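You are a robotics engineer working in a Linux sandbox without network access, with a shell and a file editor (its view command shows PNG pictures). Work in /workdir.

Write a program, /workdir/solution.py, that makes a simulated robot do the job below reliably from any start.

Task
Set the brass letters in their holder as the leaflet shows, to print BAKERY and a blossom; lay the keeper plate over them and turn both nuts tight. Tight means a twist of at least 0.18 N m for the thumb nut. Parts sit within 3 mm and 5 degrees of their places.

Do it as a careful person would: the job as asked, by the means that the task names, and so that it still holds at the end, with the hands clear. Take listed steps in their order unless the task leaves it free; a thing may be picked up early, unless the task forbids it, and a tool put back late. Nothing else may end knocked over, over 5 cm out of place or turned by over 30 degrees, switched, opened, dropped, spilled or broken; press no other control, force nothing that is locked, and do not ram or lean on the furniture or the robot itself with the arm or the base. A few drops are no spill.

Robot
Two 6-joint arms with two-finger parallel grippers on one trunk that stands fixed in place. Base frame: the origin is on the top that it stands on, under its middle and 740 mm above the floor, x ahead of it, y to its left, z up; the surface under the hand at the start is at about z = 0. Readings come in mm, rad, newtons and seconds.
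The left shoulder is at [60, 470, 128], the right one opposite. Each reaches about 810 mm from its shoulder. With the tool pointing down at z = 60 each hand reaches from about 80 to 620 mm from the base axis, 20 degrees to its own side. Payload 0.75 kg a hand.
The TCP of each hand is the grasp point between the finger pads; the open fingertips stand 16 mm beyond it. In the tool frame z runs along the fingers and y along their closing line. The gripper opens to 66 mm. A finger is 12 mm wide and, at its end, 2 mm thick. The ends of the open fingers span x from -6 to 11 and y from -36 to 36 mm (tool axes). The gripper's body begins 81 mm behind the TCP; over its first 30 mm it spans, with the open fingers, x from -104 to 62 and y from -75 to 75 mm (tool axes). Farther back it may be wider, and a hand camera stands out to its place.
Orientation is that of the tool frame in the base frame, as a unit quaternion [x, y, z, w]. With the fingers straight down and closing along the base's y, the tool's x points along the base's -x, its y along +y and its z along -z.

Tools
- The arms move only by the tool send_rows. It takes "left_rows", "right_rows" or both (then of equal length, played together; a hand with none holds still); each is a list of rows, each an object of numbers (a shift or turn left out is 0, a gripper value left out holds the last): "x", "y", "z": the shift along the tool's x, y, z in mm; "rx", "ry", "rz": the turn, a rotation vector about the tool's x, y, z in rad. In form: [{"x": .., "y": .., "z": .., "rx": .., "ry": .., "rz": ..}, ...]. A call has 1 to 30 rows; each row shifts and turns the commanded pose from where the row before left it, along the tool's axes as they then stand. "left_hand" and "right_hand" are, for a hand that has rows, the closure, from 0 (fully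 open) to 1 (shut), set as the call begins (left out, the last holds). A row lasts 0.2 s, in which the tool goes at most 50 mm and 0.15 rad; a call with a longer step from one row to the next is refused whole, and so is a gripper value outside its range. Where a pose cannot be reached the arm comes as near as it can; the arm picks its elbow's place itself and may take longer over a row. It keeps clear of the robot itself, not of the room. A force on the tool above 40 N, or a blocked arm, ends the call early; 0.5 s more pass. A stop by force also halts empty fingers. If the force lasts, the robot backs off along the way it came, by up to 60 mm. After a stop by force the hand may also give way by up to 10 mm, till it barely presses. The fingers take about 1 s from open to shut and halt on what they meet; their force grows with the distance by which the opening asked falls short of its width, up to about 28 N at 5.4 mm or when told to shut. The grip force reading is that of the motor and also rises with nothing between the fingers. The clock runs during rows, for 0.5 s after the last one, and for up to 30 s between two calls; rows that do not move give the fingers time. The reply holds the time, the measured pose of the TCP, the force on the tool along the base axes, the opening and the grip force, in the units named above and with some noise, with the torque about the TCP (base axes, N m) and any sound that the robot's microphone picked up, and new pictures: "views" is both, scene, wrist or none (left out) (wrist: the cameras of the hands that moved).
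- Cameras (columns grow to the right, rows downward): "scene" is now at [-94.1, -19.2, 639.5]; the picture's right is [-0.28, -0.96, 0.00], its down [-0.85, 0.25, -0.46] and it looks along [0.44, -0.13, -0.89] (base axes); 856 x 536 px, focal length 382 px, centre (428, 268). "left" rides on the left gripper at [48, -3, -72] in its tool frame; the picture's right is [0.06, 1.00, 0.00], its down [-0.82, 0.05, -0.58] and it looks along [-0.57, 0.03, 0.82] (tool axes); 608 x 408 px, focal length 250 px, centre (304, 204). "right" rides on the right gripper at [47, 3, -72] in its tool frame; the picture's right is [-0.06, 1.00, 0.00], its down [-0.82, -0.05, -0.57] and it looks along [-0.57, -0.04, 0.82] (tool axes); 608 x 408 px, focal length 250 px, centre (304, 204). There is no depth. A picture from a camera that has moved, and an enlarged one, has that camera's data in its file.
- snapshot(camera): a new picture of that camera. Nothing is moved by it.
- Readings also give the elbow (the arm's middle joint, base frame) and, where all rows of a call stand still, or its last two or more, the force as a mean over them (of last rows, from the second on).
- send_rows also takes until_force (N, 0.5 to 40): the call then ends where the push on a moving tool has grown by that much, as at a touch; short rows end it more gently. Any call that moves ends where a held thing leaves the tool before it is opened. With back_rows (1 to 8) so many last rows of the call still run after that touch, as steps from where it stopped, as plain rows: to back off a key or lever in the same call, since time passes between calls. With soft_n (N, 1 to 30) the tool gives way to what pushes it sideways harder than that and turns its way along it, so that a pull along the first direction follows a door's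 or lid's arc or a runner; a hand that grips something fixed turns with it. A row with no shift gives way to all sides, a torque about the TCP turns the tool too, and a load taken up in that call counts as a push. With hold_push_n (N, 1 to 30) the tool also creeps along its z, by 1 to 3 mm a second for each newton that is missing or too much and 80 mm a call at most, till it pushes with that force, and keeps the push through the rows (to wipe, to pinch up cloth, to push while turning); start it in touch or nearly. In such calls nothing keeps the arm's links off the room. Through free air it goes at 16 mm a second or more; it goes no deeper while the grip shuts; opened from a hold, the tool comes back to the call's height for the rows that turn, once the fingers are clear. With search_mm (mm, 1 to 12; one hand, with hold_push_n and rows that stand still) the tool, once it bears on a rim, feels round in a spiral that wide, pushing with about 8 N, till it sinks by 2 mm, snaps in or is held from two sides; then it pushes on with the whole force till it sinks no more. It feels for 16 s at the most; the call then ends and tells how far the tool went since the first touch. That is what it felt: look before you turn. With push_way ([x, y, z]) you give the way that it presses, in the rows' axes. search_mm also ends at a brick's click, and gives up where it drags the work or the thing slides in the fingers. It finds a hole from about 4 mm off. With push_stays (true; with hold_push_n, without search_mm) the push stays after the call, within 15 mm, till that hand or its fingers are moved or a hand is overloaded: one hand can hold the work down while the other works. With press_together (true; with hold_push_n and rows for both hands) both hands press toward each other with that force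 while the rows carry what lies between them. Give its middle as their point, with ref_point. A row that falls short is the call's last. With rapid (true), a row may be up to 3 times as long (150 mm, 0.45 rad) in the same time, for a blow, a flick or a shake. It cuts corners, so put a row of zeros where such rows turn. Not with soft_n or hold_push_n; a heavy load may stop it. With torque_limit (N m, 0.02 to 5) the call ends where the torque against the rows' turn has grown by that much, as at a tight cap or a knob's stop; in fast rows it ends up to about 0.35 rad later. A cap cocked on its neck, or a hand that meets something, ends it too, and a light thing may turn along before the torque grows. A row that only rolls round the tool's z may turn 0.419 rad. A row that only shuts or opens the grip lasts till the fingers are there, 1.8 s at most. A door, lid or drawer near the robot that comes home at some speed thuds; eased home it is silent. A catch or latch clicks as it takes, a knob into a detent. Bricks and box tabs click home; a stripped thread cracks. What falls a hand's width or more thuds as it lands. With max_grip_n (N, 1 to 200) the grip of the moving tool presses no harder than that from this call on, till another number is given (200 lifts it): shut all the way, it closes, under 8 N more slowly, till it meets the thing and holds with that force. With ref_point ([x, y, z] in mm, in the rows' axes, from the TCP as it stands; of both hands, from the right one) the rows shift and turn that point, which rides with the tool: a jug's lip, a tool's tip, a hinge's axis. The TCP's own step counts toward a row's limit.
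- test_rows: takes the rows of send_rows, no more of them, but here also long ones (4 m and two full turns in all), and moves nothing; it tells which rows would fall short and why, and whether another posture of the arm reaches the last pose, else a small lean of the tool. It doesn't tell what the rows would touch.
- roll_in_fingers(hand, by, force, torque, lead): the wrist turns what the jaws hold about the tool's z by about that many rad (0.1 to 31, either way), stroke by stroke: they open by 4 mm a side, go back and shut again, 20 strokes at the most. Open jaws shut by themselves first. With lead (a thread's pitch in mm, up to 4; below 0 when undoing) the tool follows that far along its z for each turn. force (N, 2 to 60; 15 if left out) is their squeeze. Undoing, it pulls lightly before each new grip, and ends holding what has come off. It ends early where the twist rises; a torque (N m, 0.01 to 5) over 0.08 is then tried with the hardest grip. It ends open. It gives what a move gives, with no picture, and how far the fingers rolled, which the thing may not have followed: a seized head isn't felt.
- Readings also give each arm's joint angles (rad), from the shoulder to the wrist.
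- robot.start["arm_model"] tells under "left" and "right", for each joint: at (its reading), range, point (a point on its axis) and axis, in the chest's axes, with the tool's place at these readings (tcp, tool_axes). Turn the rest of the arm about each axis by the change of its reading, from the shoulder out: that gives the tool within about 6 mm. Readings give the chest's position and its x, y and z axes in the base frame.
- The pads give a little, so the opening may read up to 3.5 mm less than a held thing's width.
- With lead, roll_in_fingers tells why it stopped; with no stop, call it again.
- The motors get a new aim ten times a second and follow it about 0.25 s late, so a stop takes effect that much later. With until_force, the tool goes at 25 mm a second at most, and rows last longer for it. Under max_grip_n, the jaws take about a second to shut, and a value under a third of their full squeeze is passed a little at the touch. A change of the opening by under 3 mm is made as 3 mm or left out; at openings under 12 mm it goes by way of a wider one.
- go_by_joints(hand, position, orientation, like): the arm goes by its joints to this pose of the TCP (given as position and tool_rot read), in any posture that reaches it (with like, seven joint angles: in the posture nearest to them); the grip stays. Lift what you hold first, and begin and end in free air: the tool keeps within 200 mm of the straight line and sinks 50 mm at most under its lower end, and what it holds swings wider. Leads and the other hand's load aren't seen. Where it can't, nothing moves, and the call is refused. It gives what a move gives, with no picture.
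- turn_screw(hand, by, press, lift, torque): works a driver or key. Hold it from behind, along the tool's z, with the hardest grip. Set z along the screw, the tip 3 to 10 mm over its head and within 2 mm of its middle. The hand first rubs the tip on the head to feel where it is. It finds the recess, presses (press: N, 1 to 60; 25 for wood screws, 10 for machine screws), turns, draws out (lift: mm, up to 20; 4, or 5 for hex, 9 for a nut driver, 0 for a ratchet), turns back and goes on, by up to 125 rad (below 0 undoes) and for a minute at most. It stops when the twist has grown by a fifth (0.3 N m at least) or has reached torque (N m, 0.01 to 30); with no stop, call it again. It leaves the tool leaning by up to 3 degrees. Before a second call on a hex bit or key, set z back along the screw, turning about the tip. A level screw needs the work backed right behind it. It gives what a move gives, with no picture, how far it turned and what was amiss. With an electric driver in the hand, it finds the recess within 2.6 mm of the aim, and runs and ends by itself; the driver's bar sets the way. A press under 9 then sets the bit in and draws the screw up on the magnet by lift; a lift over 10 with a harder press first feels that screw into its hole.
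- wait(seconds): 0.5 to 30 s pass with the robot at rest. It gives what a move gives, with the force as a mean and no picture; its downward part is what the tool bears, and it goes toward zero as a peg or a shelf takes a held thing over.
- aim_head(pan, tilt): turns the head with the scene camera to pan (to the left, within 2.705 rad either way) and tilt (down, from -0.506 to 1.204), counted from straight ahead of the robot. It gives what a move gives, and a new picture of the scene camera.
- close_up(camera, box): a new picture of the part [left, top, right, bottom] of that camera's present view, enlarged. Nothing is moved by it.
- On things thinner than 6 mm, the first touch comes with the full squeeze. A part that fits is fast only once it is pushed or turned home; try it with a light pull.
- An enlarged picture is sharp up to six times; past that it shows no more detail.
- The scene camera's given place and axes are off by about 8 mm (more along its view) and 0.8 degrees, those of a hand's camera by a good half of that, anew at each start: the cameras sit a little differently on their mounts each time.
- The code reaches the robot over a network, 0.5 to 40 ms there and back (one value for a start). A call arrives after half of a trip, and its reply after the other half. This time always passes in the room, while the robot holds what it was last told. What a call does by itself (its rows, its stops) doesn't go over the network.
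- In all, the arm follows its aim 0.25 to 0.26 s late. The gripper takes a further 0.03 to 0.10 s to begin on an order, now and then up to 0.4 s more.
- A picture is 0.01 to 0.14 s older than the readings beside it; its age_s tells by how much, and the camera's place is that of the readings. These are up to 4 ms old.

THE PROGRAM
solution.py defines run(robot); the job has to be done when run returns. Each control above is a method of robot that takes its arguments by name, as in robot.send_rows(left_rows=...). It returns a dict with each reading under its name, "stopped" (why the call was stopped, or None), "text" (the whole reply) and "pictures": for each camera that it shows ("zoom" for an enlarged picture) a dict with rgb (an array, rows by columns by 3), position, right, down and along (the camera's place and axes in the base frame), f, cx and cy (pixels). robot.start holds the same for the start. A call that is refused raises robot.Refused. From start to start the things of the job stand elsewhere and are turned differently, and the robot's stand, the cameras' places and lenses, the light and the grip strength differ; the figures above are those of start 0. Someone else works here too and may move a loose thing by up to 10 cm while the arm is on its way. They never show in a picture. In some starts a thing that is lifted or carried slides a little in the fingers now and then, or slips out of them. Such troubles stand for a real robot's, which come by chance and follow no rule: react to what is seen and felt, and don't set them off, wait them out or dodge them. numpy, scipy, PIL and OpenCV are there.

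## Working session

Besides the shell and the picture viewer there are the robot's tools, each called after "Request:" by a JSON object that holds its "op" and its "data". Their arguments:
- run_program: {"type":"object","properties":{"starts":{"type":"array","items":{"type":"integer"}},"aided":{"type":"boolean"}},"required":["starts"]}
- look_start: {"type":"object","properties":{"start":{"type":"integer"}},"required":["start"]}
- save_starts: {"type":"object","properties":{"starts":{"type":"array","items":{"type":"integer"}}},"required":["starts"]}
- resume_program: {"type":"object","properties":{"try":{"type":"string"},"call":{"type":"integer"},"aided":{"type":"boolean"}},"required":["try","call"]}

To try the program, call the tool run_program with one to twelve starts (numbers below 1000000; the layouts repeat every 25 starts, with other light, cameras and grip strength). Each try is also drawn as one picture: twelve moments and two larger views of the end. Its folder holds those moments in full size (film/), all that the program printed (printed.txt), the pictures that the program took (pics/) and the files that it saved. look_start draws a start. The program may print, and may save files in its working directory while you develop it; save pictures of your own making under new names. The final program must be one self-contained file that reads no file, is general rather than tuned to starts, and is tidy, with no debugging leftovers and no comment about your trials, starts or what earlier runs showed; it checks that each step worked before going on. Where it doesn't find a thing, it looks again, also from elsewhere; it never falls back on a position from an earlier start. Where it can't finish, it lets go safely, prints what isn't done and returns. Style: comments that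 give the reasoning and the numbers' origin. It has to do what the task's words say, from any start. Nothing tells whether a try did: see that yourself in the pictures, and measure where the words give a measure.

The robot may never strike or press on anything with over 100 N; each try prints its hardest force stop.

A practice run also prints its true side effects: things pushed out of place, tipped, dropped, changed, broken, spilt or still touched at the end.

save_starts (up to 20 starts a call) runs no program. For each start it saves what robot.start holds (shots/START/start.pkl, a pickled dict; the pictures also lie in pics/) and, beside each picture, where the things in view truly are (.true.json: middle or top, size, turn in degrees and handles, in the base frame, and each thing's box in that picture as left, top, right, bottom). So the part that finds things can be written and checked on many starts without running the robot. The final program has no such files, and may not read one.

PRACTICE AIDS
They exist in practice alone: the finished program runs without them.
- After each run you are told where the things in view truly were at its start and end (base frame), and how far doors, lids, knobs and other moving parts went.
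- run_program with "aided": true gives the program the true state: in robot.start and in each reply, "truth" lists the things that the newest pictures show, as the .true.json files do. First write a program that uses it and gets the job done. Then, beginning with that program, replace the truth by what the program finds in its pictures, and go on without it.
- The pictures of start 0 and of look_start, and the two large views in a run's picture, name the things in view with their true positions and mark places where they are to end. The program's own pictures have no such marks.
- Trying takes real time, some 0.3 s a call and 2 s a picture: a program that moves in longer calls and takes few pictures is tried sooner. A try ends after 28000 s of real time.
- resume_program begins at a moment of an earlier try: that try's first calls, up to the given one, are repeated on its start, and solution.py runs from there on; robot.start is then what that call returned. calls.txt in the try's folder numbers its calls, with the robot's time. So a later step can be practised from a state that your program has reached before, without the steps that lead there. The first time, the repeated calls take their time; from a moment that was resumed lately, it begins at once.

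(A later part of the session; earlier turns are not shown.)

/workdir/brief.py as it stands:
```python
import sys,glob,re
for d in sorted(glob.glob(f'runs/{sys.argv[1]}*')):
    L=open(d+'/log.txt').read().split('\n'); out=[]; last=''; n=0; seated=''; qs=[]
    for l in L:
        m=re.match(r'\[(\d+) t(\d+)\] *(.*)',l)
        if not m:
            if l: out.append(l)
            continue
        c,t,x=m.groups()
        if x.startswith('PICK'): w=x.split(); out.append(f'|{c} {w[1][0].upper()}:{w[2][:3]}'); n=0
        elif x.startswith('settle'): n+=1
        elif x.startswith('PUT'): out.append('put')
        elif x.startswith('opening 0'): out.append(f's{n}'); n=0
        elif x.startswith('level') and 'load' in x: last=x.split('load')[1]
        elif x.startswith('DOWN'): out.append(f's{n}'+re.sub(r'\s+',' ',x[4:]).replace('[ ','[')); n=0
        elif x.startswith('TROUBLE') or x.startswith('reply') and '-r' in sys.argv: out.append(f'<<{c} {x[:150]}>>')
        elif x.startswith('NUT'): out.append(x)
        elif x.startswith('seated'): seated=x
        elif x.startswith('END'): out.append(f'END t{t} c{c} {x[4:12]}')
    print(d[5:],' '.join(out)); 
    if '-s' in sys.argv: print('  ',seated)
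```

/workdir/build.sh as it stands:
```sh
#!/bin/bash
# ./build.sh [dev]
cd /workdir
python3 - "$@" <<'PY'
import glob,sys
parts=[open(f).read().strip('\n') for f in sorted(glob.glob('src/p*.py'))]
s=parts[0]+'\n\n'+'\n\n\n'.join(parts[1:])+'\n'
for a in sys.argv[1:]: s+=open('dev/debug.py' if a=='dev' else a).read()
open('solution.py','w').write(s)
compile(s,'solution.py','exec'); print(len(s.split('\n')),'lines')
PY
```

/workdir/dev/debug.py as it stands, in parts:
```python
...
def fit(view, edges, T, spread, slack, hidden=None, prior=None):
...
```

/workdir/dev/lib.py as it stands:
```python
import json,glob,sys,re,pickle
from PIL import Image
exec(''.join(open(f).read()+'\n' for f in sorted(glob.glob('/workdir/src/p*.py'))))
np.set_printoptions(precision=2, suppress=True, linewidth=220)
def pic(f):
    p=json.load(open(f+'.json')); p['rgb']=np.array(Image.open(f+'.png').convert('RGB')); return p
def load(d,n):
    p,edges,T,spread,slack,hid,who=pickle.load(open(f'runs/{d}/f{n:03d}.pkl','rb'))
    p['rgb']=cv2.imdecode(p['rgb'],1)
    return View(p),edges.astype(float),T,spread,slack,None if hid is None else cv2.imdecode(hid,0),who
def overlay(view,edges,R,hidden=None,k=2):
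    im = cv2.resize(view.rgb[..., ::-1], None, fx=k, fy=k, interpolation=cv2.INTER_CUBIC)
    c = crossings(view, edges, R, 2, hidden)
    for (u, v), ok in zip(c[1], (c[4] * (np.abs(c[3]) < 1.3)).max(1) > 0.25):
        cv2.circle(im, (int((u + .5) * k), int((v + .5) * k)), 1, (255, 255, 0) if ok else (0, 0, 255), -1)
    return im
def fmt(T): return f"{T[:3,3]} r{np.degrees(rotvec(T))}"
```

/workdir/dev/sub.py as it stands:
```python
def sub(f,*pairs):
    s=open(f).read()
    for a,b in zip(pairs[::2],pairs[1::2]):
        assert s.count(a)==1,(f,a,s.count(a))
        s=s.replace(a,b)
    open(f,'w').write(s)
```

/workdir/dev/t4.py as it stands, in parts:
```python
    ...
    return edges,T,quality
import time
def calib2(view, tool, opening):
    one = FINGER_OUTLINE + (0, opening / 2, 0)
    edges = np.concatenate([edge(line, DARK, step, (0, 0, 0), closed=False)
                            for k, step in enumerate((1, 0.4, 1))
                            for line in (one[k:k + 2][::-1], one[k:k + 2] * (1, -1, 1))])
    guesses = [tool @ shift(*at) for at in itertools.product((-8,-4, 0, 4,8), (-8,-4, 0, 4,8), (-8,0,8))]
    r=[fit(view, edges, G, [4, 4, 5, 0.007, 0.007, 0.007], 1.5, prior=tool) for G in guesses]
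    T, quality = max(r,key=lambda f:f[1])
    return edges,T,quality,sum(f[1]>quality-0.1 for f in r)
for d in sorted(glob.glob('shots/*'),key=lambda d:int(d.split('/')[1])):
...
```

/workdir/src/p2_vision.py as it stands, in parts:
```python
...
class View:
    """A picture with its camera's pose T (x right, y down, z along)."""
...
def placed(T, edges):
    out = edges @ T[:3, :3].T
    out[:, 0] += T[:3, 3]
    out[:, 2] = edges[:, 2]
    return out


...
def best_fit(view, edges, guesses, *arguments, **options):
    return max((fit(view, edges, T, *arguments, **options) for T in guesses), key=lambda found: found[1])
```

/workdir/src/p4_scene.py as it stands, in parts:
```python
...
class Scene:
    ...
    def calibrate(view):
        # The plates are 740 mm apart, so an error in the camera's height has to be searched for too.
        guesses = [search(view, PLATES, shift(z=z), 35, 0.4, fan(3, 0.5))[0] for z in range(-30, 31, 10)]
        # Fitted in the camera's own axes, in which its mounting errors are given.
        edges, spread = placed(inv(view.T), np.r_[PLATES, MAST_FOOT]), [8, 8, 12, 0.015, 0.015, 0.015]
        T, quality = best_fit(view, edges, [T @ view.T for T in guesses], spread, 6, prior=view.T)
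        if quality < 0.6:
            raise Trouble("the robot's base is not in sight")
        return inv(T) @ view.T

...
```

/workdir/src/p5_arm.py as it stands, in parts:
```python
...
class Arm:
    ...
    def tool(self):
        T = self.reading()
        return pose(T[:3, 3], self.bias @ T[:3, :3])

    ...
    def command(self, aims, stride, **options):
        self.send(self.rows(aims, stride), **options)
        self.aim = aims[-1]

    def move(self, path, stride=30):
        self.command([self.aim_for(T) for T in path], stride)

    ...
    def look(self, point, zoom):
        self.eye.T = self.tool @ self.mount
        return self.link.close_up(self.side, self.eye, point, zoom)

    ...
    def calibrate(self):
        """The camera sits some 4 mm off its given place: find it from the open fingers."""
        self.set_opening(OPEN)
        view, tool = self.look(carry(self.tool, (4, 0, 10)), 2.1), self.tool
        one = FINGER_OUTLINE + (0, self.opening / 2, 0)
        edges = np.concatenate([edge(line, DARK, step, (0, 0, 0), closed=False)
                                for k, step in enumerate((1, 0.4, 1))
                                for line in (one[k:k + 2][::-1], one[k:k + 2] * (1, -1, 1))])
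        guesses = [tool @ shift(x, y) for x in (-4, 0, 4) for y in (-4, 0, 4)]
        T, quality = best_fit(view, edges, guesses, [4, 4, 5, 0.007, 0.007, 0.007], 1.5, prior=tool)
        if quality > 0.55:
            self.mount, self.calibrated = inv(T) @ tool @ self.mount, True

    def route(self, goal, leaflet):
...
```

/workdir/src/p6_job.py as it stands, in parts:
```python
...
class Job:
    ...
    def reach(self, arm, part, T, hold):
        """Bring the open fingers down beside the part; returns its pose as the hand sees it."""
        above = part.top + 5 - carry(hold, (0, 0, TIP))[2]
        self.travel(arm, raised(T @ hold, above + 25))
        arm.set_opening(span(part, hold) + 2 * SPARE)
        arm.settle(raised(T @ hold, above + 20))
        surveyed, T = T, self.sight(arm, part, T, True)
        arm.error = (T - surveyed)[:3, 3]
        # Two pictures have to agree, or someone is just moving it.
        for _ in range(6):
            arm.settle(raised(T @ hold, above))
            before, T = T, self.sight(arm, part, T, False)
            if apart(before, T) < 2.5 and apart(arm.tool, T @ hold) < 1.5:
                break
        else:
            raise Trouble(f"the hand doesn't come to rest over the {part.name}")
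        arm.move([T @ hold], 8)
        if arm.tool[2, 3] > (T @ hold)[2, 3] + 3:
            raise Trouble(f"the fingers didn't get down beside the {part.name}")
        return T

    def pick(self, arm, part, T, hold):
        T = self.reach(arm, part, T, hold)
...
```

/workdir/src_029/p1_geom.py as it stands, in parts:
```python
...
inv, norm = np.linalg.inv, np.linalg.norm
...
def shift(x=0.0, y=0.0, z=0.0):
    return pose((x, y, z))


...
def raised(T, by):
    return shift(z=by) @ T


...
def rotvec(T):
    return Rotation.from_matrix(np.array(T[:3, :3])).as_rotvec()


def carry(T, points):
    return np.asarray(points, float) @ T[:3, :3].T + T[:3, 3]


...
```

```bash
cd /workdir && python3 - <<'E'
s=open('dev/t4.py').read()
s=s.replace('''    guesses = [tool @ shift(*at) for at in itertools.product((-8,-4, 0, 4,8), (-8,-4, 0, 4,8), (-8,0,8))]
    r=[fit(view, edges, G, [4, 4, 5, 0.007, 0.007, 0.007], 1.5, prior=tool) for G in guesses]
    T, quality = max(r,key=lambda f:f[1])
''','''    edges = placed(inv(view.T) @ tool, edges)
    guesses = [view.T @ shift(*at) for at in itertools.product(range(-9,10,3), range(-9,10,3), range(-18,19,6))]
    r=[fit(view, edges, G, [4, 4, 8, 0.008, 0.008, 0.008], 1.5, prior=view.T) for G in guesses]
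    T, quality = max(r,key=lambda f:f[1])
    ALL.append(np.r_[(inv(view.T)@T)[:3,3],np.degrees(rotvec(inv(view.T)@T)),quality,sum(f[1]>quality-0.1 for f in r)])
    T = T @ inv(view.T) @ tool
''').replace('import time','import time; ALL=[]')
s+='''
A=np.array(ALL); print(A.mean(0),A.std(0),A.min(0),A.max(0),sep='\\n')
'''
open('dev/t4.py','w').write(s)
E
python3 dev/t4.py
```

```text
shots/8 ['0.93 0.94 n67 [ 5.1 -1.4 -3.8] d0.0', '0.48 0.75 n23 [-9.4 -2.6  3.6] d10.7'] 5.1
shots/11 ['0.92 0.93 n62 [-3.   0.9  4.2] d0.0', '0.72 0.72 n49 [-4.1 -2.5 -1.7] d0.0'] 5.1
shots/15 ['0.58 0.95 n20 [-1.5 -0.8  9.9] d12.0', '0.73 0.74 n23 [-3.9  4.4  0.3] d0.0'] 5.2
shots/19 ['0.50 0.89 n12 [  4.9   0.1 -14.5] d4.6', '0.86 0.88 n96 [ 2.7 -0.  -4.9] d0.1'] 4.8
shots/22 ['0.91 0.92 n58 [ 5.4  3.  -1.9] d0.0', '0.47 0.90 n30 [  7.4   1.2 -10.3] d4.3'] 4.7
shots/26 ['0.91 0.91 n106 [ 1.5 -0.7 -2.3] d0.0', '0.42 0.95 n46 [-7.9 -6.3  5.9] d6.9'] 4.9
shots/30 ['0.83 0.84 n110 [ 0.5  0.8 -2.4] d0.0', '0.37 0.84 n35 [  8.7  -1.5 -10.6] d15.3'] 4.7
shots/35 ['0.48 0.89 n32 [-8.9 -2.6  6.1] d9.3', '0.90 0.90 n33 [-3.  -5.1  3.7] d0.0'] 5.1
shots/37 ['0.93 0.93 n58 [ 2.3 -1.6  0.6] d0.0', '0.48 0.90 n30 [ 7.8  5.1 -6. ] d5.9'] 4.9
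shots/38 ['0.66 0.95 n24 [-2.9 -2.5 10.4] d11.3', '0.87 0.88 n48 [-6.4  3.3  1.3] d0.0'] 5.2
shots/39 ['0.97 0.97 n60 [-2.5 -1.7  4.5] d0.0', '0.52 0.83 n7 [-9.4 -1.9 15.2] d12.1'] 5.2
[-0.08 -0.01  0.26 -0.08 -0.01  0.03  0.89 49.67]
[ 2.98  2.76  5.97  0.23  0.16  0.32  0.06 23.64]
[ -5.92  -5.15 -14.65  -0.56  -0.34  -0.68   0.72   7.  ]
[  6.4    6.4   17.89   0.48   0.42   0.78   0.98 117.  ]
```

```bash
cd /workdir && cat > /tmp/e.py <<'E'
exec(open('dev/sub.py').read())
sub('src/p5_arm.py','''        guesses = [tool @ shift(x, y) for x in (-4, 0, 4) for y in (-4, 0, 4)]
        T, quality = best_fit(view, edges, guesses, [4, 4, 5, 0.007, 0.007, 0.007], 1.5, prior=tool)
        if quality > 0.55:
            self.mount, self.calibrated = inv(T) @ tool @ self.mount, True
''','''        # Fitted in the camera's own axes, from guesses that cover three times its usual error.
        edges, spread = placed(inv(self.mount), edges), [4, 4, 8, 0.008, 0.008, 0.008]
        offsets = itertools.product(range(-9, 10, 3), range(-9, 10, 3), range(-20, 21, 5))
        T, quality = best_fit(view, edges, [view.T @ shift(*at) for at in offsets], spread, 1.5, prior=view.T)
        if quality > 0.6:
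            self.mount, self.calibrated = self.mount @ inv(T) @ view.T, True
''','''        view, tool = self.look(carry(self.tool, (4, 0, 10)), 2.1), self.tool
''','''        view = self.look(carry(self.tool, (4, 0, 10)), 2.1)
''','some 4 mm off its given place','some 3 mm off its given place, and 6 mm along its view')
E
python3 /tmp/e.py; cat > dev/t5.py <<'E'
exec(open('dev/lib.py').read())
A=[]
for d in sorted(glob.glob('runs/0[123]*_start*')):
    fs=sorted(glob.glob(d+'/pics/*_scene.json'))
    if len(fs)<2 or int(d.split('/')[1][:3])<12: continue
    v=View(pic(fs[1][:-5]))
    try: C=Scene.calibrate(v)
    except Trouble: print(d,'fail'); continue
    A.append((d.split('_')[1],np.round(np.r_[C[:3,3],np.degrees(rotvec(C))],1)))
for k,a in dict(A).items(): print(k,a)
E
python3 dev/t5.py
```

```text
start0 [-2.3  3.4 -2.9  0.5 -1.  -0.6]
start15 [ 1.5 -0.6  7.9  0.3  1.   0.7]
start4 [-2.7 -0.9  5.7  0.6 -0.3 -1.2]
start12 [ 6.7 -5.9 -3.8 -0.1  0.3  0.4]
start2 [  0.9  -0.  -16.6   0.3  -0.    0.5]
start3 [-1.8  1.3  7.4  0.1 -0.1 -0.8]
start5 [ 2.9 -1.4 -6.5  0.4 -0.4 -0.1]
start7 [ 7.4 -2.7 -6.3  0.2  0.1 -0.1]
start1 [ 4.  -0.   5.   0.7  0.   0. ]
start6 [-2.5  6.7 -4.9  0.5  0.  -0.6]
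start21 [  1.9   5.3 -15.6  -0.6  -0.2   0.5]
start8 [ 3.7  8.5 -9.4 -0.4  0.2  0. ]
```

```bash
cd /workdir && sed -i 's/for z in range(-30, 31, 10)\]/for z in range(-50, 51, 10)]/' src/p4_scene.py && ./build.sh dev && python3 brief.py 034 | grep -v start8 | sed 's/NUT //g' | cut -c1-1500; grep -B14 "didn't get down" runs/034_start7/log.txt | cut -c1-200
```

```text
1489 lines
034_start12 |29 L:B s2 put |58 R:B s3 s3 [-0.5 -0.5 0.8] |91 R:A s3 s2 [-0.3 -0.5 0.4] |122 L:K s2 put |149 R:K s3 s3 [-0.3 -0.3 0.3] |183 L:E s2 put |211 R:E s3 s2 [-0. -0.4 0.2] |239 R:R s2 s2 [-0.3 -0.4 1.7] |281 L:Y s2 put |311 R:Y s2 s3 [-0.6 -0.5 -0.1] |342 R:blo s2 s4 [0. -0.3 0.8] |373 R:kee s2 s3 [-0.4 -0.7 12.5 -0. -0.2 -0.3] s2 [-1.8 -0. 3.4 0.1 0.1 -0.1] |419 R:nut s3 tip [103.9   0.   13.1] catch True s5 s0 s0 s0 s0 s0 s0 s2 tw0.29+ |523 L:nut s2 put |552 R:nut s2 tip [-101.9    0.1   13.1] catch True s12 s0 s0 s0 s3 s2 s0 s2 tw0.29+ s2 s2 tw0.29+ END t1138 c716 cpu 92.9
034_start15 |28 L:B s3 put |58 R:B s2 s2 [0.5 -0. 0.2] |88 R:A s2 put |114 R:A s2 <<123 TROUBLE the right arm stopped in row 4 (right hand): the held thing left the tool>> |133 R:A s3 s2 [-0.3 -0.5 0.4] |167 L:K s2 put |195 R:K s2 <<205 TROUBLE the right arm stopped in row 4 (right hand): the held thing left the tool>> |217 R:K s2 s2 [-0.4 -0.4 -0.1] |244 R:E s3 s2 [-0.1 -0.5 0.3] |273 R:R s2 s2 [-0.3 -0.4 0.2] |301 L:Y s2 put |327 R:Y s2 s2 [-0.1 -0.4 0. ] |356 R:blo s2 s3 [-0.2 -0.2 0.2] |384 R:kee s2 s2 [-1. -0.4 4.3 -0. -0. 0.1] |416 R:nut s2 tip [103.9   0.1  13.1] catch True s9 s0 s0 s0 s0 s0 s0 s3 tw0.29+ |529 L:nut s2 put |558 R:nut s2 tip [-101.8   -0.2   13.1] catch True s5 s2 s2 s2 s0 s2 s2 s2 s2 s2 s2 tw0.29+ s2 s2 tw0.29+ END t1271 c776 cpu 96.2
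034_start2 |29 L:B s2 put |55 R:B s3 s2 [-0.5 -0.4 0.7] |87 R:A s2 put |113 R:A <<117 TROUBLE the A is not where it was>> |125 R:A s3 put |155 R:A s2 s2 [-0.3 -0.4 0.5] |185 L:K s3 put |213 R:K s2 s2 [-0.3 -0.4 0.1] |242 L:E s2 put |268 R:E s3 s2 [-0.3 -0.4 0.1] |296 R:R s2 s3 [-0.3 -0.4 -0. ] |324 R:Y s2 s2 [-0.3 -0.4 0. ] |350 R:blo s3 s2 [-0.5 -2.2 7.1] s2 [-0.3 -0.4 -0. ] |385 R:kee s2 s2 [-1. -0.4 4.8 0.1 -0.1 0. ] |417 R:nut s3 tip [104.2  -0.1  13.1] catch True s6 s0 s0 s0 s0 s0 s0 s2 tw0.29- s3 tw0.25+ |534 L:nut s3 put |563 R:nut s2 tip [-102.1   -0.1   13.1] catch True s6 s0 s2 s0 s2 s0 s2 s2 tw0.29- s2 tw0.25- s2 tw0.22+ s2 s2 tw0.29- s2 tw0.25+ END t1305 c753 cpu 82.1
034_start21 |28 L:B s2 put |56 R:B s3 s3 [0.4 -0.5 0.4] |89 R:A s3 put |118 R:A s2 s2 [-0.3 -0.4 0.6] |145 L:K s2 put |173 R:K s2 s3 [-0.2 -0.4 0.5] |204 L:E s2 put |231 R:E s2 s2 [-2.8 -2. 7.1] s2 [-0.3 -0.4 0.2] |265 R:R s2 s2 [-0.2 -0.5 0.2] |295 L:Y s2 put |324 R:Y s2 s2 [-0.3 -0.4 0.3] |350 R:blo s2 s2 [-0.3 -0.3 0.1] |375 R:kee s2 s2 [-0.4 -0.4 5.6 0.2 -0.4 0. ] |405 R:nut s2 tip [103.6   0.3  13.1] catch True s9 s0 s0 s0 s0 s0 s0 s2 tw0.29- s2 tw0.25- s2 tw0.22+ |537 L:nut s2 put |565 R:nut s2 tip [-101.9   -0.1   13.1] catch True s7 s0 s2 s0 s0 s2 s0 s2 tw0.29- s2 tw0.25- s2 tw0.22+ s2 s2 tw0.29- s2 tw0.25+ END t1261 c755 cpu 83.6
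034_start7 |28 L:B s2 put |54 R:B s3 s2 [0.4 -0.5 0.2] |85 R:A s2 put |114 R:A s2 s2 [-0.3 -0.4 0.5] |143 L:K s2 put |171 R:K <<178 TROUBLE the fingers didn't get down beside the K>> |187 R:K s2 s2 [-0.4 -0.4 0.3] |215 L:E s2 put |244 R:E s2 s2 [-0.2 -0.5 0.2] |273 R:R s2 put |302 R:R s2 s3 [-0.3 -0.4 0.6] |332 L:Y s2 put |363 R:Y s2 s2 [0.2 -0.4 -0. ] |390 R:blo s2 s2 [-0.2 -0.4 0.4] |414 R:kee s3 s2 [-0.2 -0.1 5.5 -0. 0.5 -0.1] |449 R:nut s3 put |478 R:nut s2 tip [103.6   0.   13.1] catch True s6 s0 s0 s2 s0 s0 s0 s2 tw0.29- s2 tw0.25+ |602 L:nut s2 put |630 R:nut s2 tip [-101.9    0.4   13.1] catch True s5 s3 s2 s2 s2 s2 s0 s2 tw0.29+ s2 s2 tw0.29+ END t1355 c806 cpu 99.4
[170 t247] SURVEY holder [160.1 -61.   21. ] h-89.9 tilt[-0. -0.] keeper [275.1 -94.6  14. ] h-85.1 tilt[-0.  0.] cov False nuts [] leaflet [407.5 -50.    0. ] h-93.0 tilt[0. 0.]
[170 t247]    seated B:0.14,-0.4,0.3 A:-0.06,-0.3,0.3
[170 t247]    loose R:163,-371,108 F:80,-331,-85 ?:-77,-322,-0 blo:299,-263,-82 nut:73,-54,1 K:330,-3,-90 P:70,130,-86 nut:58,202,-0 Y:83,276,124 E:11,351,-38 ?:-83,420,-0 ?:137,420,-0
[171 t247] PICK right K [330.1  -2.5   0. ] h-89.8 tilt[-0.  0.] hold [-4.3  0.  26.5] r[-0.  0.  0.]
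[172 t256]  move right [330.1   1.8  69. ] err [ 1.3 -1.5  1.3] r[-0.   0.   0.1] F[0.5 0.8 1.8]
[173 t258]  opening 35.2 -> 34.2 f0.0
[174 t260]  settle right [330.1   1.8  64. ] err [ 1.8 -2.  -2.5] r[-0.5  0.4  0.1] lead [-4.8  1.9  0.6] F[0.4 1.5 1.7]
[175 t260]   search sight s0.89 d [-4.7 -4.7 -0. ] r[ 0.  0. -0.]
[175 t260]   fit30 sight q0.97 d [-0.8  0.4 -1.1] r[0.3 0.2 0.2]
[175 t260]   level [325.5   2.7  -1.1] h-89.7 tilt[ 0. -0.] bias [-1.2  1.3  0.9]
[176 t262]  settle right [325.5   7.   42.9] err [ 0.4 -0.1  1.7] r[ 0.3 -0.2 -0.1] lead [-5.2  2.  -1. ] F[1.6 2.  0.9]
[177 t262]   fit31 sight q0.96 d [-0.1 -0.2  0.5] r[-0.2  0.1 -0.1]
[177 t262]   level [325.5   2.7  -0.6] h-89.8 tilt[0. 0.] bias [-1.3  1.1  0.9]
[178 t263]  move right [325.5   7.   25.9] err [0.9 0.8 3.1] r[ 0.2 -0.2  0.2] F[ 0.9 -0.6  1.6]
[178 t263] TROUBLE the fingers didn't get down beside the K
```

```bash
cd /workdir && cat > /tmp/e.py <<'E'
exec(open('dev/sub.py').read())
sub('src/p6_job.py','''        arm.move([T @ hold], 8)
        if arm.tool[2, 3] > (T @ hold)[2, 3] + 3:
''','''        arm.move([T @ hold], 8)
        short = (arm.tool - T @ hold)[2, 3]
        if 1.5 < short < 5:             # so little is the joints' friction
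            arm.command([raised(arm.aim, -short)], 4)
        if (arm.tool - T @ hold)[2, 3] > 3:
''')
E
python3 /tmp/e.py; ./build.sh dev
```

```text
1492 lines
```

Request:
{"op": "run_program", "data": {"starts": [8,59,61,63,64,66,67,68,69,70]}}

```text
start 8: the program ran to its end; ended at 1284 s after 777 calls; force stops 0; side effects: none; picture: runs/035_start8/film.png
truly, at the start (base frame, mm): letter b block middle [6.0, 199.0, 12.0], turned -26.0 degrees; letter a block middle [-27.0, -233.0, 12.0], turned 0.0 degrees; letter k block middle [251.0, 42.0, 12.0], turned 180.0 degrees; letter e block middle [227.0, 244.0, 12.0], turned -10.0 degrees; letter r block middle [170.0, -297.0, 12.0], turned 51.0 degrees; letter y block middle [242.0, 169.0, 12.0], turned 131.0 degrees; blossom block middle [78.0, -256.0, 12.0], turned 145.0 degrees; keeper plate middle [227.0, -110.0, 17.0], turned -75.0 degrees; thumb nut middle [136.0, 148.0, 5.0], turned 50.0 degrees; thumb nut middle [234.0, -320.0, 5.0], turned 157.0 degrees; leaflet middle [437.0, -57.0, 133.0], turned -83.0 degrees; keeper rest middle [227.0, -110.0, 7.0], turned -75.0 degrees; type holder middle [110.0, -60.0, 20.0], turned -90.0 degrees; gold foil reel middle [510.0, -390.0, 50.0], turned 90.0 degrees; letter p block middle [20.0, 130.0, 12.0], turned -86.0 degrees; silver foil reel middle [490.0, -470.0, 30.0], turned 90.0 degrees
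truly, at the end (base frame, mm): letter b block middle [109.0, -121.0, 26.0], turned -90.0 degrees; letter a block middle [109.0, -102.0, 26.0], turned -90.0 degrees; letter k block middle [109.0, -81.0, 26.0], turned -90.0 degrees; letter e block middle [109.0, -62.0, 26.0], turned -90.0 degrees; letter r block middle [109.0, -43.0, 26.0], turned -90.0 degrees; letter y block middle [109.0, -23.0, 26.0], turned -90.0 degrees; blossom block middle [109.0, -3.0, 26.0], turned 91.0 degrees; keeper plate middle [109.0, -62.0, 24.0], turned -90.0 degrees; thumb nut middle [109.0, 42.0, 32.0], turned 147.0 degrees; thumb nut middle [109.0, -163.0, 32.0], turned 138.0 degrees; silver foil reel middle [490.0, -470.0, 30.0], turned 90.0 degrees; gold foil reel middle [510.0, -390.0, 50.0], turned 90.0 degrees; cake slice blank right side middle [167.0, 693.0, 1.0], turned to -0.0 degrees (shut 90.0, open 0.0); letter f block middle [30.0, -330.0, 12.0], turned -85.0 degrees; cake slice blank right ear middle [59.0, 660.0, 1.0], turned to -0.0 degrees (shut 107.0, open 0.0); brown slice lid middle [257.0, -759.0, 16.0], turned -170.0 degrees
truly, parts that move: cake slice blank right side turns from 90 (shut) to 0 (open) degrees: -0 at the start, -0 to -0 on the way, -0 at the end; cake slice blank right ear turns from 107 (shut) to 0 (open) degrees: -0 at the start, -0 to -0 on the way, -0 at the end
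Trying again: the A is not where it was.
Done.

start 59: the program ran to its end; ended at 1191 s after 697 calls; force stops 0; side effects: none; picture: runs/035_start59/film.png
truly, at the start (base frame, mm): letter b block middle [132.0, 169.0, 12.0], turned 21.0 degrees; letter a block middle [347.0, -191.0, 12.0], turned 24.0 degrees; letter k block middle [247.0, 198.0, 12.0], turned 121.0 degrees; letter e block middle [190.0, 120.0, 12.0], turned -167.0 degrees; letter r block middle [118.0, -284.0, 12.0], turned 173.0 degrees; letter y block middle [35.0, 222.0, 12.0], turned -95.0 degrees; blossom block middle [142.0, -241.0, 12.0], turned 80.0 degrees; keeper plate middle [264.0, -96.0, 17.0], turned -85.0 degrees; thumb nut middle [289.0, 97.0, 5.0], turned -28.0 degrees; thumb nut middle [302.0, -424.0, 5.0], turned -38.0 degrees; leaflet middle [523.0, -24.0, 133.0], turned -91.0 degrees; keeper rest middle [264.0, -96.0, 7.0], turned -85.0 degrees; type holder middle [160.0, -60.0, 20.0], turned -90.0 degrees; letter p block middle [70.0, 130.0, 12.0], turned -86.0 degrees; letter f block middle [80.0, -330.0, 12.0], turned -85.0 degrees; gold foil reel middle [560.0, -390.0, 50.0], turned 90.0 degrees
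truly, at the end (base frame, mm): letter b block middle [159.0, -121.0, 26.0], turned -90.0 degrees; letter a block middle [159.0, -102.0, 26.0], turned -90.0 degrees; letter k block middle [159.0, -81.0, 26.0], turned -90.0 degrees; letter e block middle [159.0, -62.0, 26.0], turned -90.0 degrees; letter r block middle [159.0, -43.0, 26.0], turned -90.0 degrees; letter y block middle [159.0, -23.0, 26.0], turned -90.0 degrees; blossom block middle [159.0, -4.0, 26.0], turned 90.0 degrees; keeper plate middle [158.0, -62.0, 24.0], turned -90.0 degrees; thumb nut middle [159.0, 42.0, 32.0], turned 44.0 degrees; thumb nut middle [159.0, -163.0, 32.0], turned -59.0 degrees; letter f block middle [80.0, -330.0, 12.0], turned -85.0 degrees; cake slice blank right side middle [217.0, 693.0, 1.0], turned to -0.0 degrees (shut 90.0, open 0.0); cake slice blank right ear middle [109.0, 660.0, 1.0], turned to -0.0 degrees (shut 107.0, open 0.0); silver foil reel middle [540.0, -470.0, 30.0], turned 90.0 degrees; gold foil reel middle [560.0, -390.0, 50.0], turned 90.0 degrees; brown slice lid middle [307.0, -759.0, 16.0], turned -170.0 degrees
truly, parts that move: cake slice blank right side turns from 90 (shut) to 0 (open) degrees: -0 at the start, -0 to -0 on the way, -0 at the end; cake slice blank right ear turns from 107 (shut) to 0 (open) degrees: -0 at the start, -0 to -0 on the way, -0 at the end
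Done.

start 61: the program ran to its end; ended at 1125 s after 663 calls; force stops 0; side effects: none; picture: runs/035_start61/film.png
truly, at the start (base frame, mm): letter b block middle [228.0, 61.0, 12.0], turned -2.0 degrees; letter a block middle [30.0, -234.0, 12.0], turned -177.0 degrees; letter k block middle [118.0, 243.0, 12.0], turned 165.0 degrees; letter e block middle [211.0, 227.0, 12.0], turned -110.0 degrees; letter r block middle [224.0, 3.0, 12.0], turned 158.0 degrees; letter y block middle [294.0, 104.0, 12.0], turned 152.0 degrees; blossom block middle [129.0, -332.0, 12.0], turned -90.0 degrees; keeper plate middle [288.0, -71.0, 17.0], turned -89.0 degrees; thumb nut middle [0.0, 186.0, 5.0], turned -18.0 degrees; thumb nut middle [334.0, -383.0, 5.0], turned -101.0 degrees; leaflet middle [447.0, -110.0, 133.0], turned -92.0 degrees; keeper rest middle [288.0, -71.0, 7.0], turned -89.0 degrees; type holder middle [160.0, -110.0, 20.0], turned -90.0 degrees; letter p block middle [70.0, 80.0, 12.0], turned -86.0 degrees; letter f block middle [80.0, -380.0, 12.0], turned -85.0 degrees; gold foil reel middle [560.0, -440.0, 50.0], turned 90.0 degrees
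truly, at the end (base frame, mm): letter b block middle [159.0, -171.0, 26.0], turned -90.0 degrees; letter a block middle [159.0, -152.0, 26.0], turned -90.0 degrees; letter k block middle [159.0, -131.0, 26.0], turned -90.0 degrees; letter e block middle [159.0, -112.0, 26.0], turned -90.0 degrees; letter r block middle [159.0, -93.0, 26.0], turned -90.0 degrees; letter y block middle [159.0, -74.0, 26.0], turned -90.0 degrees; blossom block middle [159.0, -54.0, 26.0], turned -90.0 degrees; keeper plate middle [159.0, -112.0, 24.0], turned -90.0 degrees; thumb nut middle [159.0, -8.0, 32.0], turned -5.0 degrees; thumb nut middle [159.0, -213.0, 32.0], turned 106.0 degrees; cake slice blank right side middle [218.0, 642.0, 1.0], turned to -0.0 degrees (shut 90.0, open 0.0); letter f block middle [80.0, -380.0, 12.0], turned -85.0 degrees; cake slice blank right ear middle [109.0, 610.0, 1.0], turned to -0.0 degrees (shut 107.0, open 0.0); cake slice blank middle [208.0, 700.0, 1.0], turned -90.0 degrees; silver foil reel middle [540.0, -520.0, 30.0], turned 90.0 degrees; gold foil reel middle [560.0, -440.0, 50.0], turned 90.0 degrees
truly, parts that move: cake slice blank right side turns from 90 (shut) to 0 (open) degrees: -0 at the start, -0 to -0 on the way, -0 at the end; cake slice blank right ear turns from 107 (shut) to 0 (open) degrees: -0 at the start, -0 to -0 on the way, -0 at the end
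Done.

start 63: the program ran to its end; ended at 1408 s after 911 calls; force stops 0; side effects: none; picture: runs/035_start63/film.png
truly, at the start (base frame, mm): letter b block middle [150.0, 193.0, 12.0], turned -45.0 degrees; letter a block middle [241.0, -248.0, 12.0], turned -23.0 degrees; letter k block middle [163.0, 69.0, 12.0], turned 51.0 degrees; letter e block middle [128.0, 249.0, 12.0], turned 104.0 degrees; letter r block middle [7.0, -187.0, 12.0], turned -4.0 degrees; letter y block middle [263.0, 151.0, 12.0], turned -96.0 degrees; blossom block middle [153.0, -314.0, 12.0], turned -127.0 degrees; keeper plate middle [221.0, -82.0, 17.0], turned -92.0 degrees; thumb nut middle [34.0, 146.0, 5.0], turned 145.0 degrees; thumb nut middle [178.0, -386.0, 5.0], turned 12.0 degrees; gold foil reel middle [510.0, -440.0, 50.0], turned 90.0 degrees; leaflet middle [395.0, -142.0, 133.0], turned -87.0 degrees; keeper rest middle [221.0, -82.0, 7.0], turned -92.0 degrees; silver foil reel middle [490.0, -520.0, 30.0], turned 90.0 degrees; type holder middle [110.0, -110.0, 20.0], turned -90.0 degrees; letter p block middle [20.0, 80.0, 12.0], turned -86.0 degrees
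truly, at the end (base frame, mm): letter b block middle [109.0, -170.0, 26.0], turned -90.0 degrees; letter a block middle [109.0, -152.0, 26.0], turned -90.0 degrees; letter k block middle [109.0, -131.0, 26.0], turned -90.0 degrees; letter e block middle [109.0, -112.0, 26.0], turned -90.0 degrees; letter r block middle [109.0, -93.0, 26.0], turned -90.0 degrees; letter y block middle [109.0, -73.0, 26.0], turned -90.0 degrees; blossom block middle [109.0, -53.0, 26.0], turned -90.0 degrees; keeper plate middle [109.0, -110.0, 24.0], turned -90.0 degrees; thumb nut middle [109.0, -8.0, 32.0], turned 148.0 degrees; thumb nut middle [109.0, -213.0, 32.0], turned 52.0 degrees; cake slice blank right side middle [168.0, 642.0, 1.0], turned to -0.0 degrees (shut 90.0, open 0.0); silver foil reel middle [490.0, -520.0, 30.0], turned 90.0 degrees; gold foil reel middle [510.0, -440.0, 50.0], turned 90.0 degrees; leaflet middle [459.0, 700.0, 133.0], turned -90.0 degrees; letter f block middle [30.0, -380.0, 12.0], turned -85.0 degrees; cake slice blank right ear middle [59.0, 610.0, 1.0], turned to -0.0 degrees (shut 107.0, open 0.0)
truly, parts that move: cake slice blank right side turns from 90 (shut) to 0 (open) degrees: -0 at the start, -0 to -0 on the way, -0 at the end; cake slice blank right ear turns from 107 (shut) to 0 (open) degrees: -0 at the start, -0 to -0 on the way, -0 at the end
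Trying again: the hand's camera doesn't make out the holder.
Done.

start 64: the program ran to its end; ended at 1232 s after 750 calls; force stops 0; side effects: none; picture: runs/035_start64/film.png
truly, at the start (base frame, mm): letter b block middle [165.0, 238.0, 12.0], turned 40.0 degrees; letter a block middle [301.0, -363.0, 12.0], turned 16.0 degrees; letter k block middle [165.0, 154.0, 12.0], turned -177.0 degrees; letter e block middle [325.0, 92.0, 12.0], turned 87.0 degrees; letter r block middle [259.0, -266.0, 12.0], turned 3.0 degrees; letter y block middle [12.0, 341.0, 12.0], turned -44.0 degrees; blossom block middle [45.0, -287.0, 12.0], turned -172.0 degrees; keeper plate middle [251.0, -23.0, 17.0], turned -95.0 degrees; thumb nut middle [328.0, -81.0, 5.0], turned 19.0 degrees; thumb nut middle [228.0, -338.0, 5.0], turned 45.0 degrees; keeper rest middle [251.0, -23.0, 7.0], turned -95.0 degrees; leaflet middle [474.0, -123.0, 133.0], turned -87.0 degrees; gold foil reel middle [560.0, -390.0, 50.0], turned 90.0 degrees; silver foil reel middle [540.0, -470.0, 30.0], turned 90.0 degrees; type holder middle [160.0, -60.0, 20.0], turned -90.0 degrees; letter p block middle [70.0, 130.0, 12.0], turned -86.0 degrees
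truly, at the end (base frame, mm): letter b block middle [159.0, -121.0, 26.0], turned -90.0 degrees; letter a block middle [159.0, -102.0, 26.0], turned -90.0 degrees; letter k block middle [159.0, -81.0, 26.0], turned -90.0 degrees; letter e block middle [159.0, -62.0, 26.0], turned -90.0 degrees; letter r block middle [159.0, -43.0, 26.0], turned -90.0 degrees; letter y block middle [159.0, -23.0, 26.0], turned -90.0 degrees; blossom block middle [159.0, -4.0, 26.0], turned -90.0 degrees; keeper plate middle [159.0, -62.0, 24.0], turned -90.0 degrees; thumb nut middle [159.0, 42.0, 32.0], turned -60.0 degrees; thumb nut middle [159.0, -163.0, 32.0], turned 24.0 degrees; letter f block middle [80.0, -330.0, 12.0], turned -85.0 degrees; cake slice blank right side middle [217.0, 693.0, 1.0], turned to -0.0 degrees (shut 90.0, open 0.0); silver foil reel middle [540.0, -470.0, 30.0], turned 90.0 degrees; cake slice blank right ear middle [109.0, 660.0, 1.0], turned to -0.0 degrees (shut 107.0, open 0.0); gold foil reel middle [560.0, -390.0, 50.0], turned 90.0 degrees; brown slice lid middle [307.0, -759.0, 16.0], turned -170.0 degrees
truly, parts that move: cake slice blank right side turns from 90 (shut) to 0 (open) degrees: -0 at the start, -0 to -0 on the way, -0 at the end; cake slice blank right ear turns from 107 (shut) to 0 (open) degrees: -0 at the start, -0 to -0 on the way, -0 at the end
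Trying again: the B is not where it was.
Done.

start 66: the program ran to its end; ended at 1182 s after 670 calls; force stops 0; side effects: none; picture: runs/035_start66/film.png
truly, at the start (base frame, mm): letter b block middle [44.0, 220.0, 12.0], turned -90.0 degrees; letter a block middle [236.0, -286.0, 12.0], turned 82.0 degrees; letter k block middle [41.0, 120.0, 12.0], turned -59.0 degrees; letter e block middle [98.0, 128.0, 12.0], turned 132.0 degrees; letter r block middle [233.0, -93.0, 12.0], turned 170.0 degrees; letter y block middle [129.0, 79.0, 12.0], turned -108.0 degrees; blossom block middle [234.0, -388.0, 12.0], turned 157.0 degrees; keeper plate middle [317.0, -151.0, 17.0], turned -98.0 degrees; thumb nut middle [281.0, 184.0, 5.0], turned 113.0 degrees; thumb nut middle [215.0, -452.0, 5.0], turned 15.0 degrees; keeper rest middle [317.0, -151.0, 7.0], turned -98.0 degrees; leaflet middle [487.0, -28.0, 133.0], turned -92.0 degrees; type holder middle [160.0, -110.0, 20.0], turned -90.0 degrees; letter p block middle [70.0, 80.0, 12.0], turned -86.0 degrees; gold foil reel middle [560.0, -440.0, 50.0], turned 90.0 degrees; letter f block middle [80.0, -380.0, 12.0], turned -85.0 degrees
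truly, at the end (base frame, mm): letter b block middle [159.0, -170.0, 26.0], turned -90.0 degrees; letter a block middle [159.0, -151.0, 26.0], turned -90.0 degrees; letter k block middle [159.0, -131.0, 26.0], turned -90.0 degrees; letter e block middle [159.0, -111.0, 26.0], turned -90.0 degrees; letter r block middle [159.0, -93.0, 26.0], turned -90.0 degrees; letter y block middle [159.0, -73.0, 26.0], turned -90.0 degrees; blossom block middle [159.0, -52.0, 26.0], turned 90.0 degrees; keeper plate middle [160.0, -110.0, 24.0], turned -90.0 degrees; thumb nut middle [159.0, -8.0, 32.0], turned -176.0 degrees; thumb nut middle [159.0, -213.0, 32.0], turned 67.0 degrees; cake slice blank right side middle [218.0, 642.0, 1.0], turned to -0.0 degrees (shut 90.0, open 0.0); letter f block middle [80.0, -380.0, 12.0], turned -85.0 degrees; cake slice blank right ear middle [109.0, 610.0, 1.0], turned to -0.0 degrees (shut 107.0, open 0.0); cake slice blank middle [208.0, 700.0, 1.0], turned -90.0 degrees; silver foil reel middle [540.0, -520.0, 30.0], turned 90.0 degrees; gold foil reel middle [560.0, -440.0, 50.0], turned 90.0 degrees
truly, parts that move: cake slice blank right side turns from 90 (shut) to 0 (open) degrees: -0 at the start, -0 to -0 on the way, -0 at the end; cake slice blank right ear turns from 107 (shut) to 0 (open) degrees: -0 at the start, -0 to -0 on the way, -0 at the end
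Done.

start 67: the program ran to its end; ended at 1340 s after 788 calls; force stops 0; side effects: none; picture: runs/035_start67/film.png
truly, at the start (base frame, mm): letter b block middle [143.0, 83.0, 12.0], turned -89.0 degrees; letter a block middle [278.0, -331.0, 12.0], turned 171.0 degrees; letter k block middle [-1.0, 114.0, 12.0], turned -107.0 degrees; letter e block middle [265.0, 93.0, 12.0], turned -64.0 degrees; letter r block middle [-1.0, -189.0, 12.0], turned 89.0 degrees; letter y block middle [49.0, 169.0, 12.0], turned 80.0 degrees; blossom block middle [50.0, -124.0, 12.0], turned -148.0 degrees; keeper plate middle [268.0, -110.0, 17.0], turned -90.0 degrees; thumb nut middle [314.0, 240.0, 5.0], turned 103.0 degrees; thumb nut middle [131.0, -311.0, 5.0], turned -63.0 degrees; leaflet middle [487.0, -128.0, 133.0], turned -94.0 degrees; keeper rest middle [268.0, -110.0, 7.0], turned -90.0 degrees; type holder middle [160.0, -110.0, 20.0], turned -90.0 degrees; letter p block middle [70.0, 80.0, 12.0], turned -86.0 degrees; letter f block middle [80.0, -380.0, 12.0], turned -85.0 degrees; gold foil reel middle [560.0, -440.0, 50.0], turned 90.0 degrees
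truly, at the end (base frame, mm): letter b block middle [159.0, -171.0, 26.0], turned -90.0 degrees; letter a block middle [159.0, -152.0, 26.0], turned -90.0 degrees; letter k block middle [159.0, -131.0, 26.0], turned -90.0 degrees; letter e block middle [159.0, -112.0, 26.0], turned -90.0 degrees; letter r block middle [159.0, -93.0, 26.0], turned -90.0 degrees; letter y block middle [159.0, -73.0, 26.0], turned -90.0 degrees; blossom block middle [159.0, -52.0, 26.0], turned -90.0 degrees; keeper plate middle [160.0, -111.0, 24.0], turned -90.0 degrees; thumb nut middle [159.0, -8.0, 32.0], turned 175.0 degrees; thumb nut middle [159.0, -213.0, 32.0], turned -81.0 degrees; cake slice blank right side middle [217.0, 643.0, 1.0], turned to -0.0 degrees (shut 90.0, open 0.0); letter f block middle [80.0, -380.0, 12.0], turned -85.0 degrees; cake slice blank right ear middle [109.0, 610.0, 1.0], turned to -0.0 degrees (shut 107.0, open 0.0); cake slice blank middle [207.0, 700.0, 1.0], turned -90.0 degrees; silver foil reel middle [540.0, -520.0, 30.0], turned 90.0 degrees; gold foil reel middle [560.0, -440.0, 50.0], turned 90.0 degrees
truly, parts that move: cake slice blank right side turns from 90 (shut) to 0 (open) degrees: -0 at the start, -0 to -0 on the way, -0 at the end; cake slice blank right ear turns from 107 (shut) to 0 (open) degrees: -0 at the start, -0 to -0 on the way, -0 at the end
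Trying again: the K sits badly in the fingers.
Trying again: the right arm stopped in row 1 (right hand): the held thing left the tool.
Done.

start 68: the program ran to its end; ended at 1207 s after 735 calls; force stops 0; side effects: none; picture: runs/035_start68/film.png
truly, at the start (base frame, mm): letter b block middle [230.0, -37.0, 12.0], turned 87.0 degrees; letter a block middle [36.0, -94.0, 12.0], turned -90.0 degrees; letter k block middle [54.0, 273.0, 12.0], turned 37.0 degrees; letter e block middle [82.0, 192.0, 12.0], turned 113.0 degrees; letter r block middle [226.0, -336.0, 12.0], turned -66.0 degrees; letter y block middle [31.0, 190.0, 12.0], turned -143.0 degrees; blossom block middle [28.0, -279.0, 12.0], turned 54.0 degrees; keeper plate middle [323.0, -108.0, 17.0], turned -82.0 degrees; thumb nut middle [217.0, 200.0, 5.0], turned -121.0 degrees; thumb nut middle [84.0, -279.0, 5.0], turned 116.0 degrees; keeper rest middle [323.0, -108.0, 7.0], turned -82.0 degrees; leaflet middle [496.0, -131.0, 133.0], turned -93.0 degrees; type holder middle [160.0, -110.0, 20.0], turned -90.0 degrees; letter p block middle [70.0, 80.0, 12.0], turned -86.0 degrees; gold foil reel middle [560.0, -440.0, 50.0], turned 90.0 degrees; letter f block middle [80.0, -380.0, 12.0], turned -85.0 degrees
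truly, at the end (base frame, mm): letter b block middle [159.0, -171.0, 26.0], turned -90.0 degrees; letter a block middle [159.0, -152.0, 26.0], turned -90.0 degrees; letter k block middle [159.0, -131.0, 26.0], turned -90.0 degrees; letter e block middle [159.0, -112.0, 26.0], turned -90.0 degrees; letter r block middle [159.0, -93.0, 26.0], turned -90.0 degrees; letter y block middle [159.0, -74.0, 26.0], turned -90.0 degrees; blossom block middle [159.0, -54.0, 26.0], turned 90.0 degrees; keeper plate middle [160.0, -112.0, 24.0], turned -90.0 degrees; thumb nut middle [159.0, -8.0, 32.0], turned -50.0 degrees; thumb nut middle [159.0, -213.0, 32.0], turned 97.0 degrees; cake slice blank right side middle [217.0, 643.0, 1.0], turned to -0.0 degrees (shut 90.0, open 0.0); letter f block middle [80.0, -380.0, 12.0], turned -85.0 degrees; cake slice blank right ear middle [109.0, 610.0, 1.0], turned to -0.0 degrees (shut 107.0, open 0.0); cake slice blank middle [207.0, 700.0, 1.0], turned -90.0 degrees; silver foil reel middle [540.0, -520.0, 30.0], turned 90.0 degrees; gold foil reel middle [560.0, -440.0, 50.0], turned 90.0 degrees
truly, parts that move: cake slice blank right side turns from 90 (shut) to 0 (open) degrees: -0 at the start, -0 to -0 on the way, -0 at the end; cake slice blank right ear turns from 107 (shut) to 0 (open) degrees: -0 at the start, -0 to -0 on the way, -0 at the end
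Trying again: the Y is not where it was.
Done.

start 69: the program ran to its end; ended at 1152 s after 727 calls; force stops 0; side effects: none; picture: runs/035_start69/film.png
truly, at the start (base frame, mm): letter b block middle [253.0, -48.0, 12.0], turned -100.0 degrees; letter a block middle [204.0, -274.0, 12.0], turned 168.0 degrees; letter k block middle [189.0, 154.0, 12.0], turned 7.0 degrees; letter e block middle [53.0, -123.0, 12.0], turned -92.0 degrees; letter r block middle [1.0, -123.0, 12.0], turned -20.0 degrees; letter y block middle [23.0, 145.0, 12.0], turned -156.0 degrees; blossom block middle [422.0, -348.0, 12.0], turned 50.0 degrees; keeper plate middle [276.0, -214.0, 17.0], turned -93.0 degrees; thumb nut middle [185.0, 233.0, 5.0], turned 121.0 degrees; thumb nut middle [218.0, -396.0, 5.0], turned -154.0 degrees; keeper rest middle [276.0, -214.0, 7.0], turned -93.0 degrees; leaflet middle [509.0, -45.0, 133.0], turned -91.0 degrees; type holder middle [160.0, -110.0, 20.0], turned -90.0 degrees; letter p block middle [70.0, 80.0, 12.0], turned -86.0 degrees; gold foil reel middle [560.0, -440.0, 50.0], turned 90.0 degrees; letter f block middle [80.0, -380.0, 12.0], turned -85.0 degrees
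truly, at the end (base frame, mm): letter b block middle [159.0, -171.0, 26.0], turned -90.0 degrees; letter a block middle [159.0, -152.0, 26.0], turned -90.0 degrees; letter k block middle [159.0, -131.0, 26.0], turned -90.0 degrees; letter e block middle [159.0, -112.0, 26.0], turned -90.0 degrees; letter r block middle [159.0, -93.0, 26.0], turned -90.0 degrees; letter y block middle [159.0, -74.0, 26.0], turned -90.0 degrees; blossom block middle [159.0, -52.0, 26.0], turned -90.0 degrees; keeper plate middle [159.0, -111.0, 24.0], turned -90.0 degrees; thumb nut middle [159.0, -8.0, 32.0], turned -166.0 degrees; thumb nut middle [159.0, -213.0, 32.0], turned 116.0 degrees; cake slice blank right side middle [218.0, 642.0, 1.0], turned to -0.0 degrees (shut 90.0, open 0.0); letter f block middle [80.0, -380.0, 12.0], turned -85.0 degrees; cake slice blank right ear middle [109.0, 610.0, 1.0], turned to -0.0 degrees (shut 107.0, open 0.0); cake slice blank middle [208.0, 700.0, 1.0], turned -90.0 degrees; keeper rest middle [275.0, -214.0, 7.0], turned -93.0 degrees; silver foil reel middle [540.0, -520.0, 30.0], turned 90.0 degrees
truly, parts that move: cake slice blank right side turns from 90 (shut) to 0 (open) degrees: -0 at the start, -0 to -0 on the way, -0 at the end; cake slice blank right ear turns from 107 (shut) to 0 (open) degrees: -0 at the start, -0 to -0 on the way, -0 at the end
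Trying again: the nut is not where it was.
Done.

start 70: the program ran to its end; ended at 1170 s after 701 calls; force stops 0; side effects: none; picture: runs/035_start70/film.png
truly, at the start (base frame, mm): letter b block middle [37.0, 127.0, 12.0], turned -28.0 degrees; letter a block middle [-14.0, -137.0, 12.0], turned 26.0 degrees; letter k block middle [119.0, 140.0, 12.0], turned 152.0 degrees; letter e block middle [238.0, 115.0, 12.0], turned -21.0 degrees; letter r block middle [18.0, -270.0, 12.0], turned -163.0 degrees; letter y block middle [128.0, 310.0, 12.0], turned 104.0 degrees; blossom block middle [257.0, -381.0, 12.0], turned 114.0 degrees; keeper plate middle [276.0, -171.0, 17.0], turned -81.0 degrees; thumb nut middle [120.0, 221.0, 5.0], turned 145.0 degrees; thumb nut middle [184.0, -340.0, 5.0], turned -23.0 degrees; gold foil reel middle [560.0, -440.0, 50.0], turned 90.0 degrees; silver foil reel middle [540.0, -520.0, 30.0], turned 90.0 degrees; leaflet middle [509.0, 700.0, 133.0], turned -90.0 degrees; cake slice blank right side middle [218.0, 642.0, 1.0], turned to -0.0 degrees (shut 90.0, open 0.0); keeper rest middle [276.0, -171.0, 7.0], turned -81.0 degrees; letter f block middle [80.0, -380.0, 12.0], turned -85.0 degrees
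truly, at the end (base frame, mm): letter b block middle [159.0, -171.0, 26.0], turned -90.0 degrees; letter a block middle [159.0, -152.0, 26.0], turned -90.0 degrees; letter k block middle [159.0, -131.0, 26.0], turned -90.0 degrees; letter e block middle [159.0, -112.0, 26.0], turned -90.0 degrees; letter r block middle [159.0, -93.0, 26.0], turned -90.0 degrees; letter y block middle [159.0, -74.0, 26.0], turned -90.0 degrees; blossom block middle [159.0, -53.0, 26.0], turned 90.0 degrees; keeper plate middle [158.0, -112.0, 24.0], turned -90.0 degrees; thumb nut middle [159.0, -8.0, 32.0], turned -125.0 degrees; thumb nut middle [159.0, -213.0, 32.0], turned -44.0 degrees; letter f block middle [80.0, -380.0, 12.0], turned -85.0 degrees; cake slice blank right side middle [218.0, 642.0, 1.0], turned to -0.0 degrees (shut 90.0, open 0.0); cake slice blank right ear middle [109.0, 610.0, 1.0], turned to -0.0 degrees (shut 107.0, open 0.0); silver foil reel middle [540.0, -520.0, 30.0], turned 90.0 degrees; gold foil reel middle [560.0, -440.0, 50.0], turned 90.0 degrees; keeper rest middle [274.0, -172.0, 7.0], turned -80.0 degrees
truly, parts that move: cake slice blank right side turns from 90 (shut) to 0 (open) degrees: -0 at the start, -0 to -0 on the way, -0 at the end; cake slice blank left side turns from 90 (shut) to 0 (open) degrees: -0 at the start, -0 to -0 on the way, -0 at the end; cake slice blank right ear turns from 107 (shut) to 0 (open) degrees: -0 at the start, -0 to -0 on the way, -0 at the end
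Done.
```

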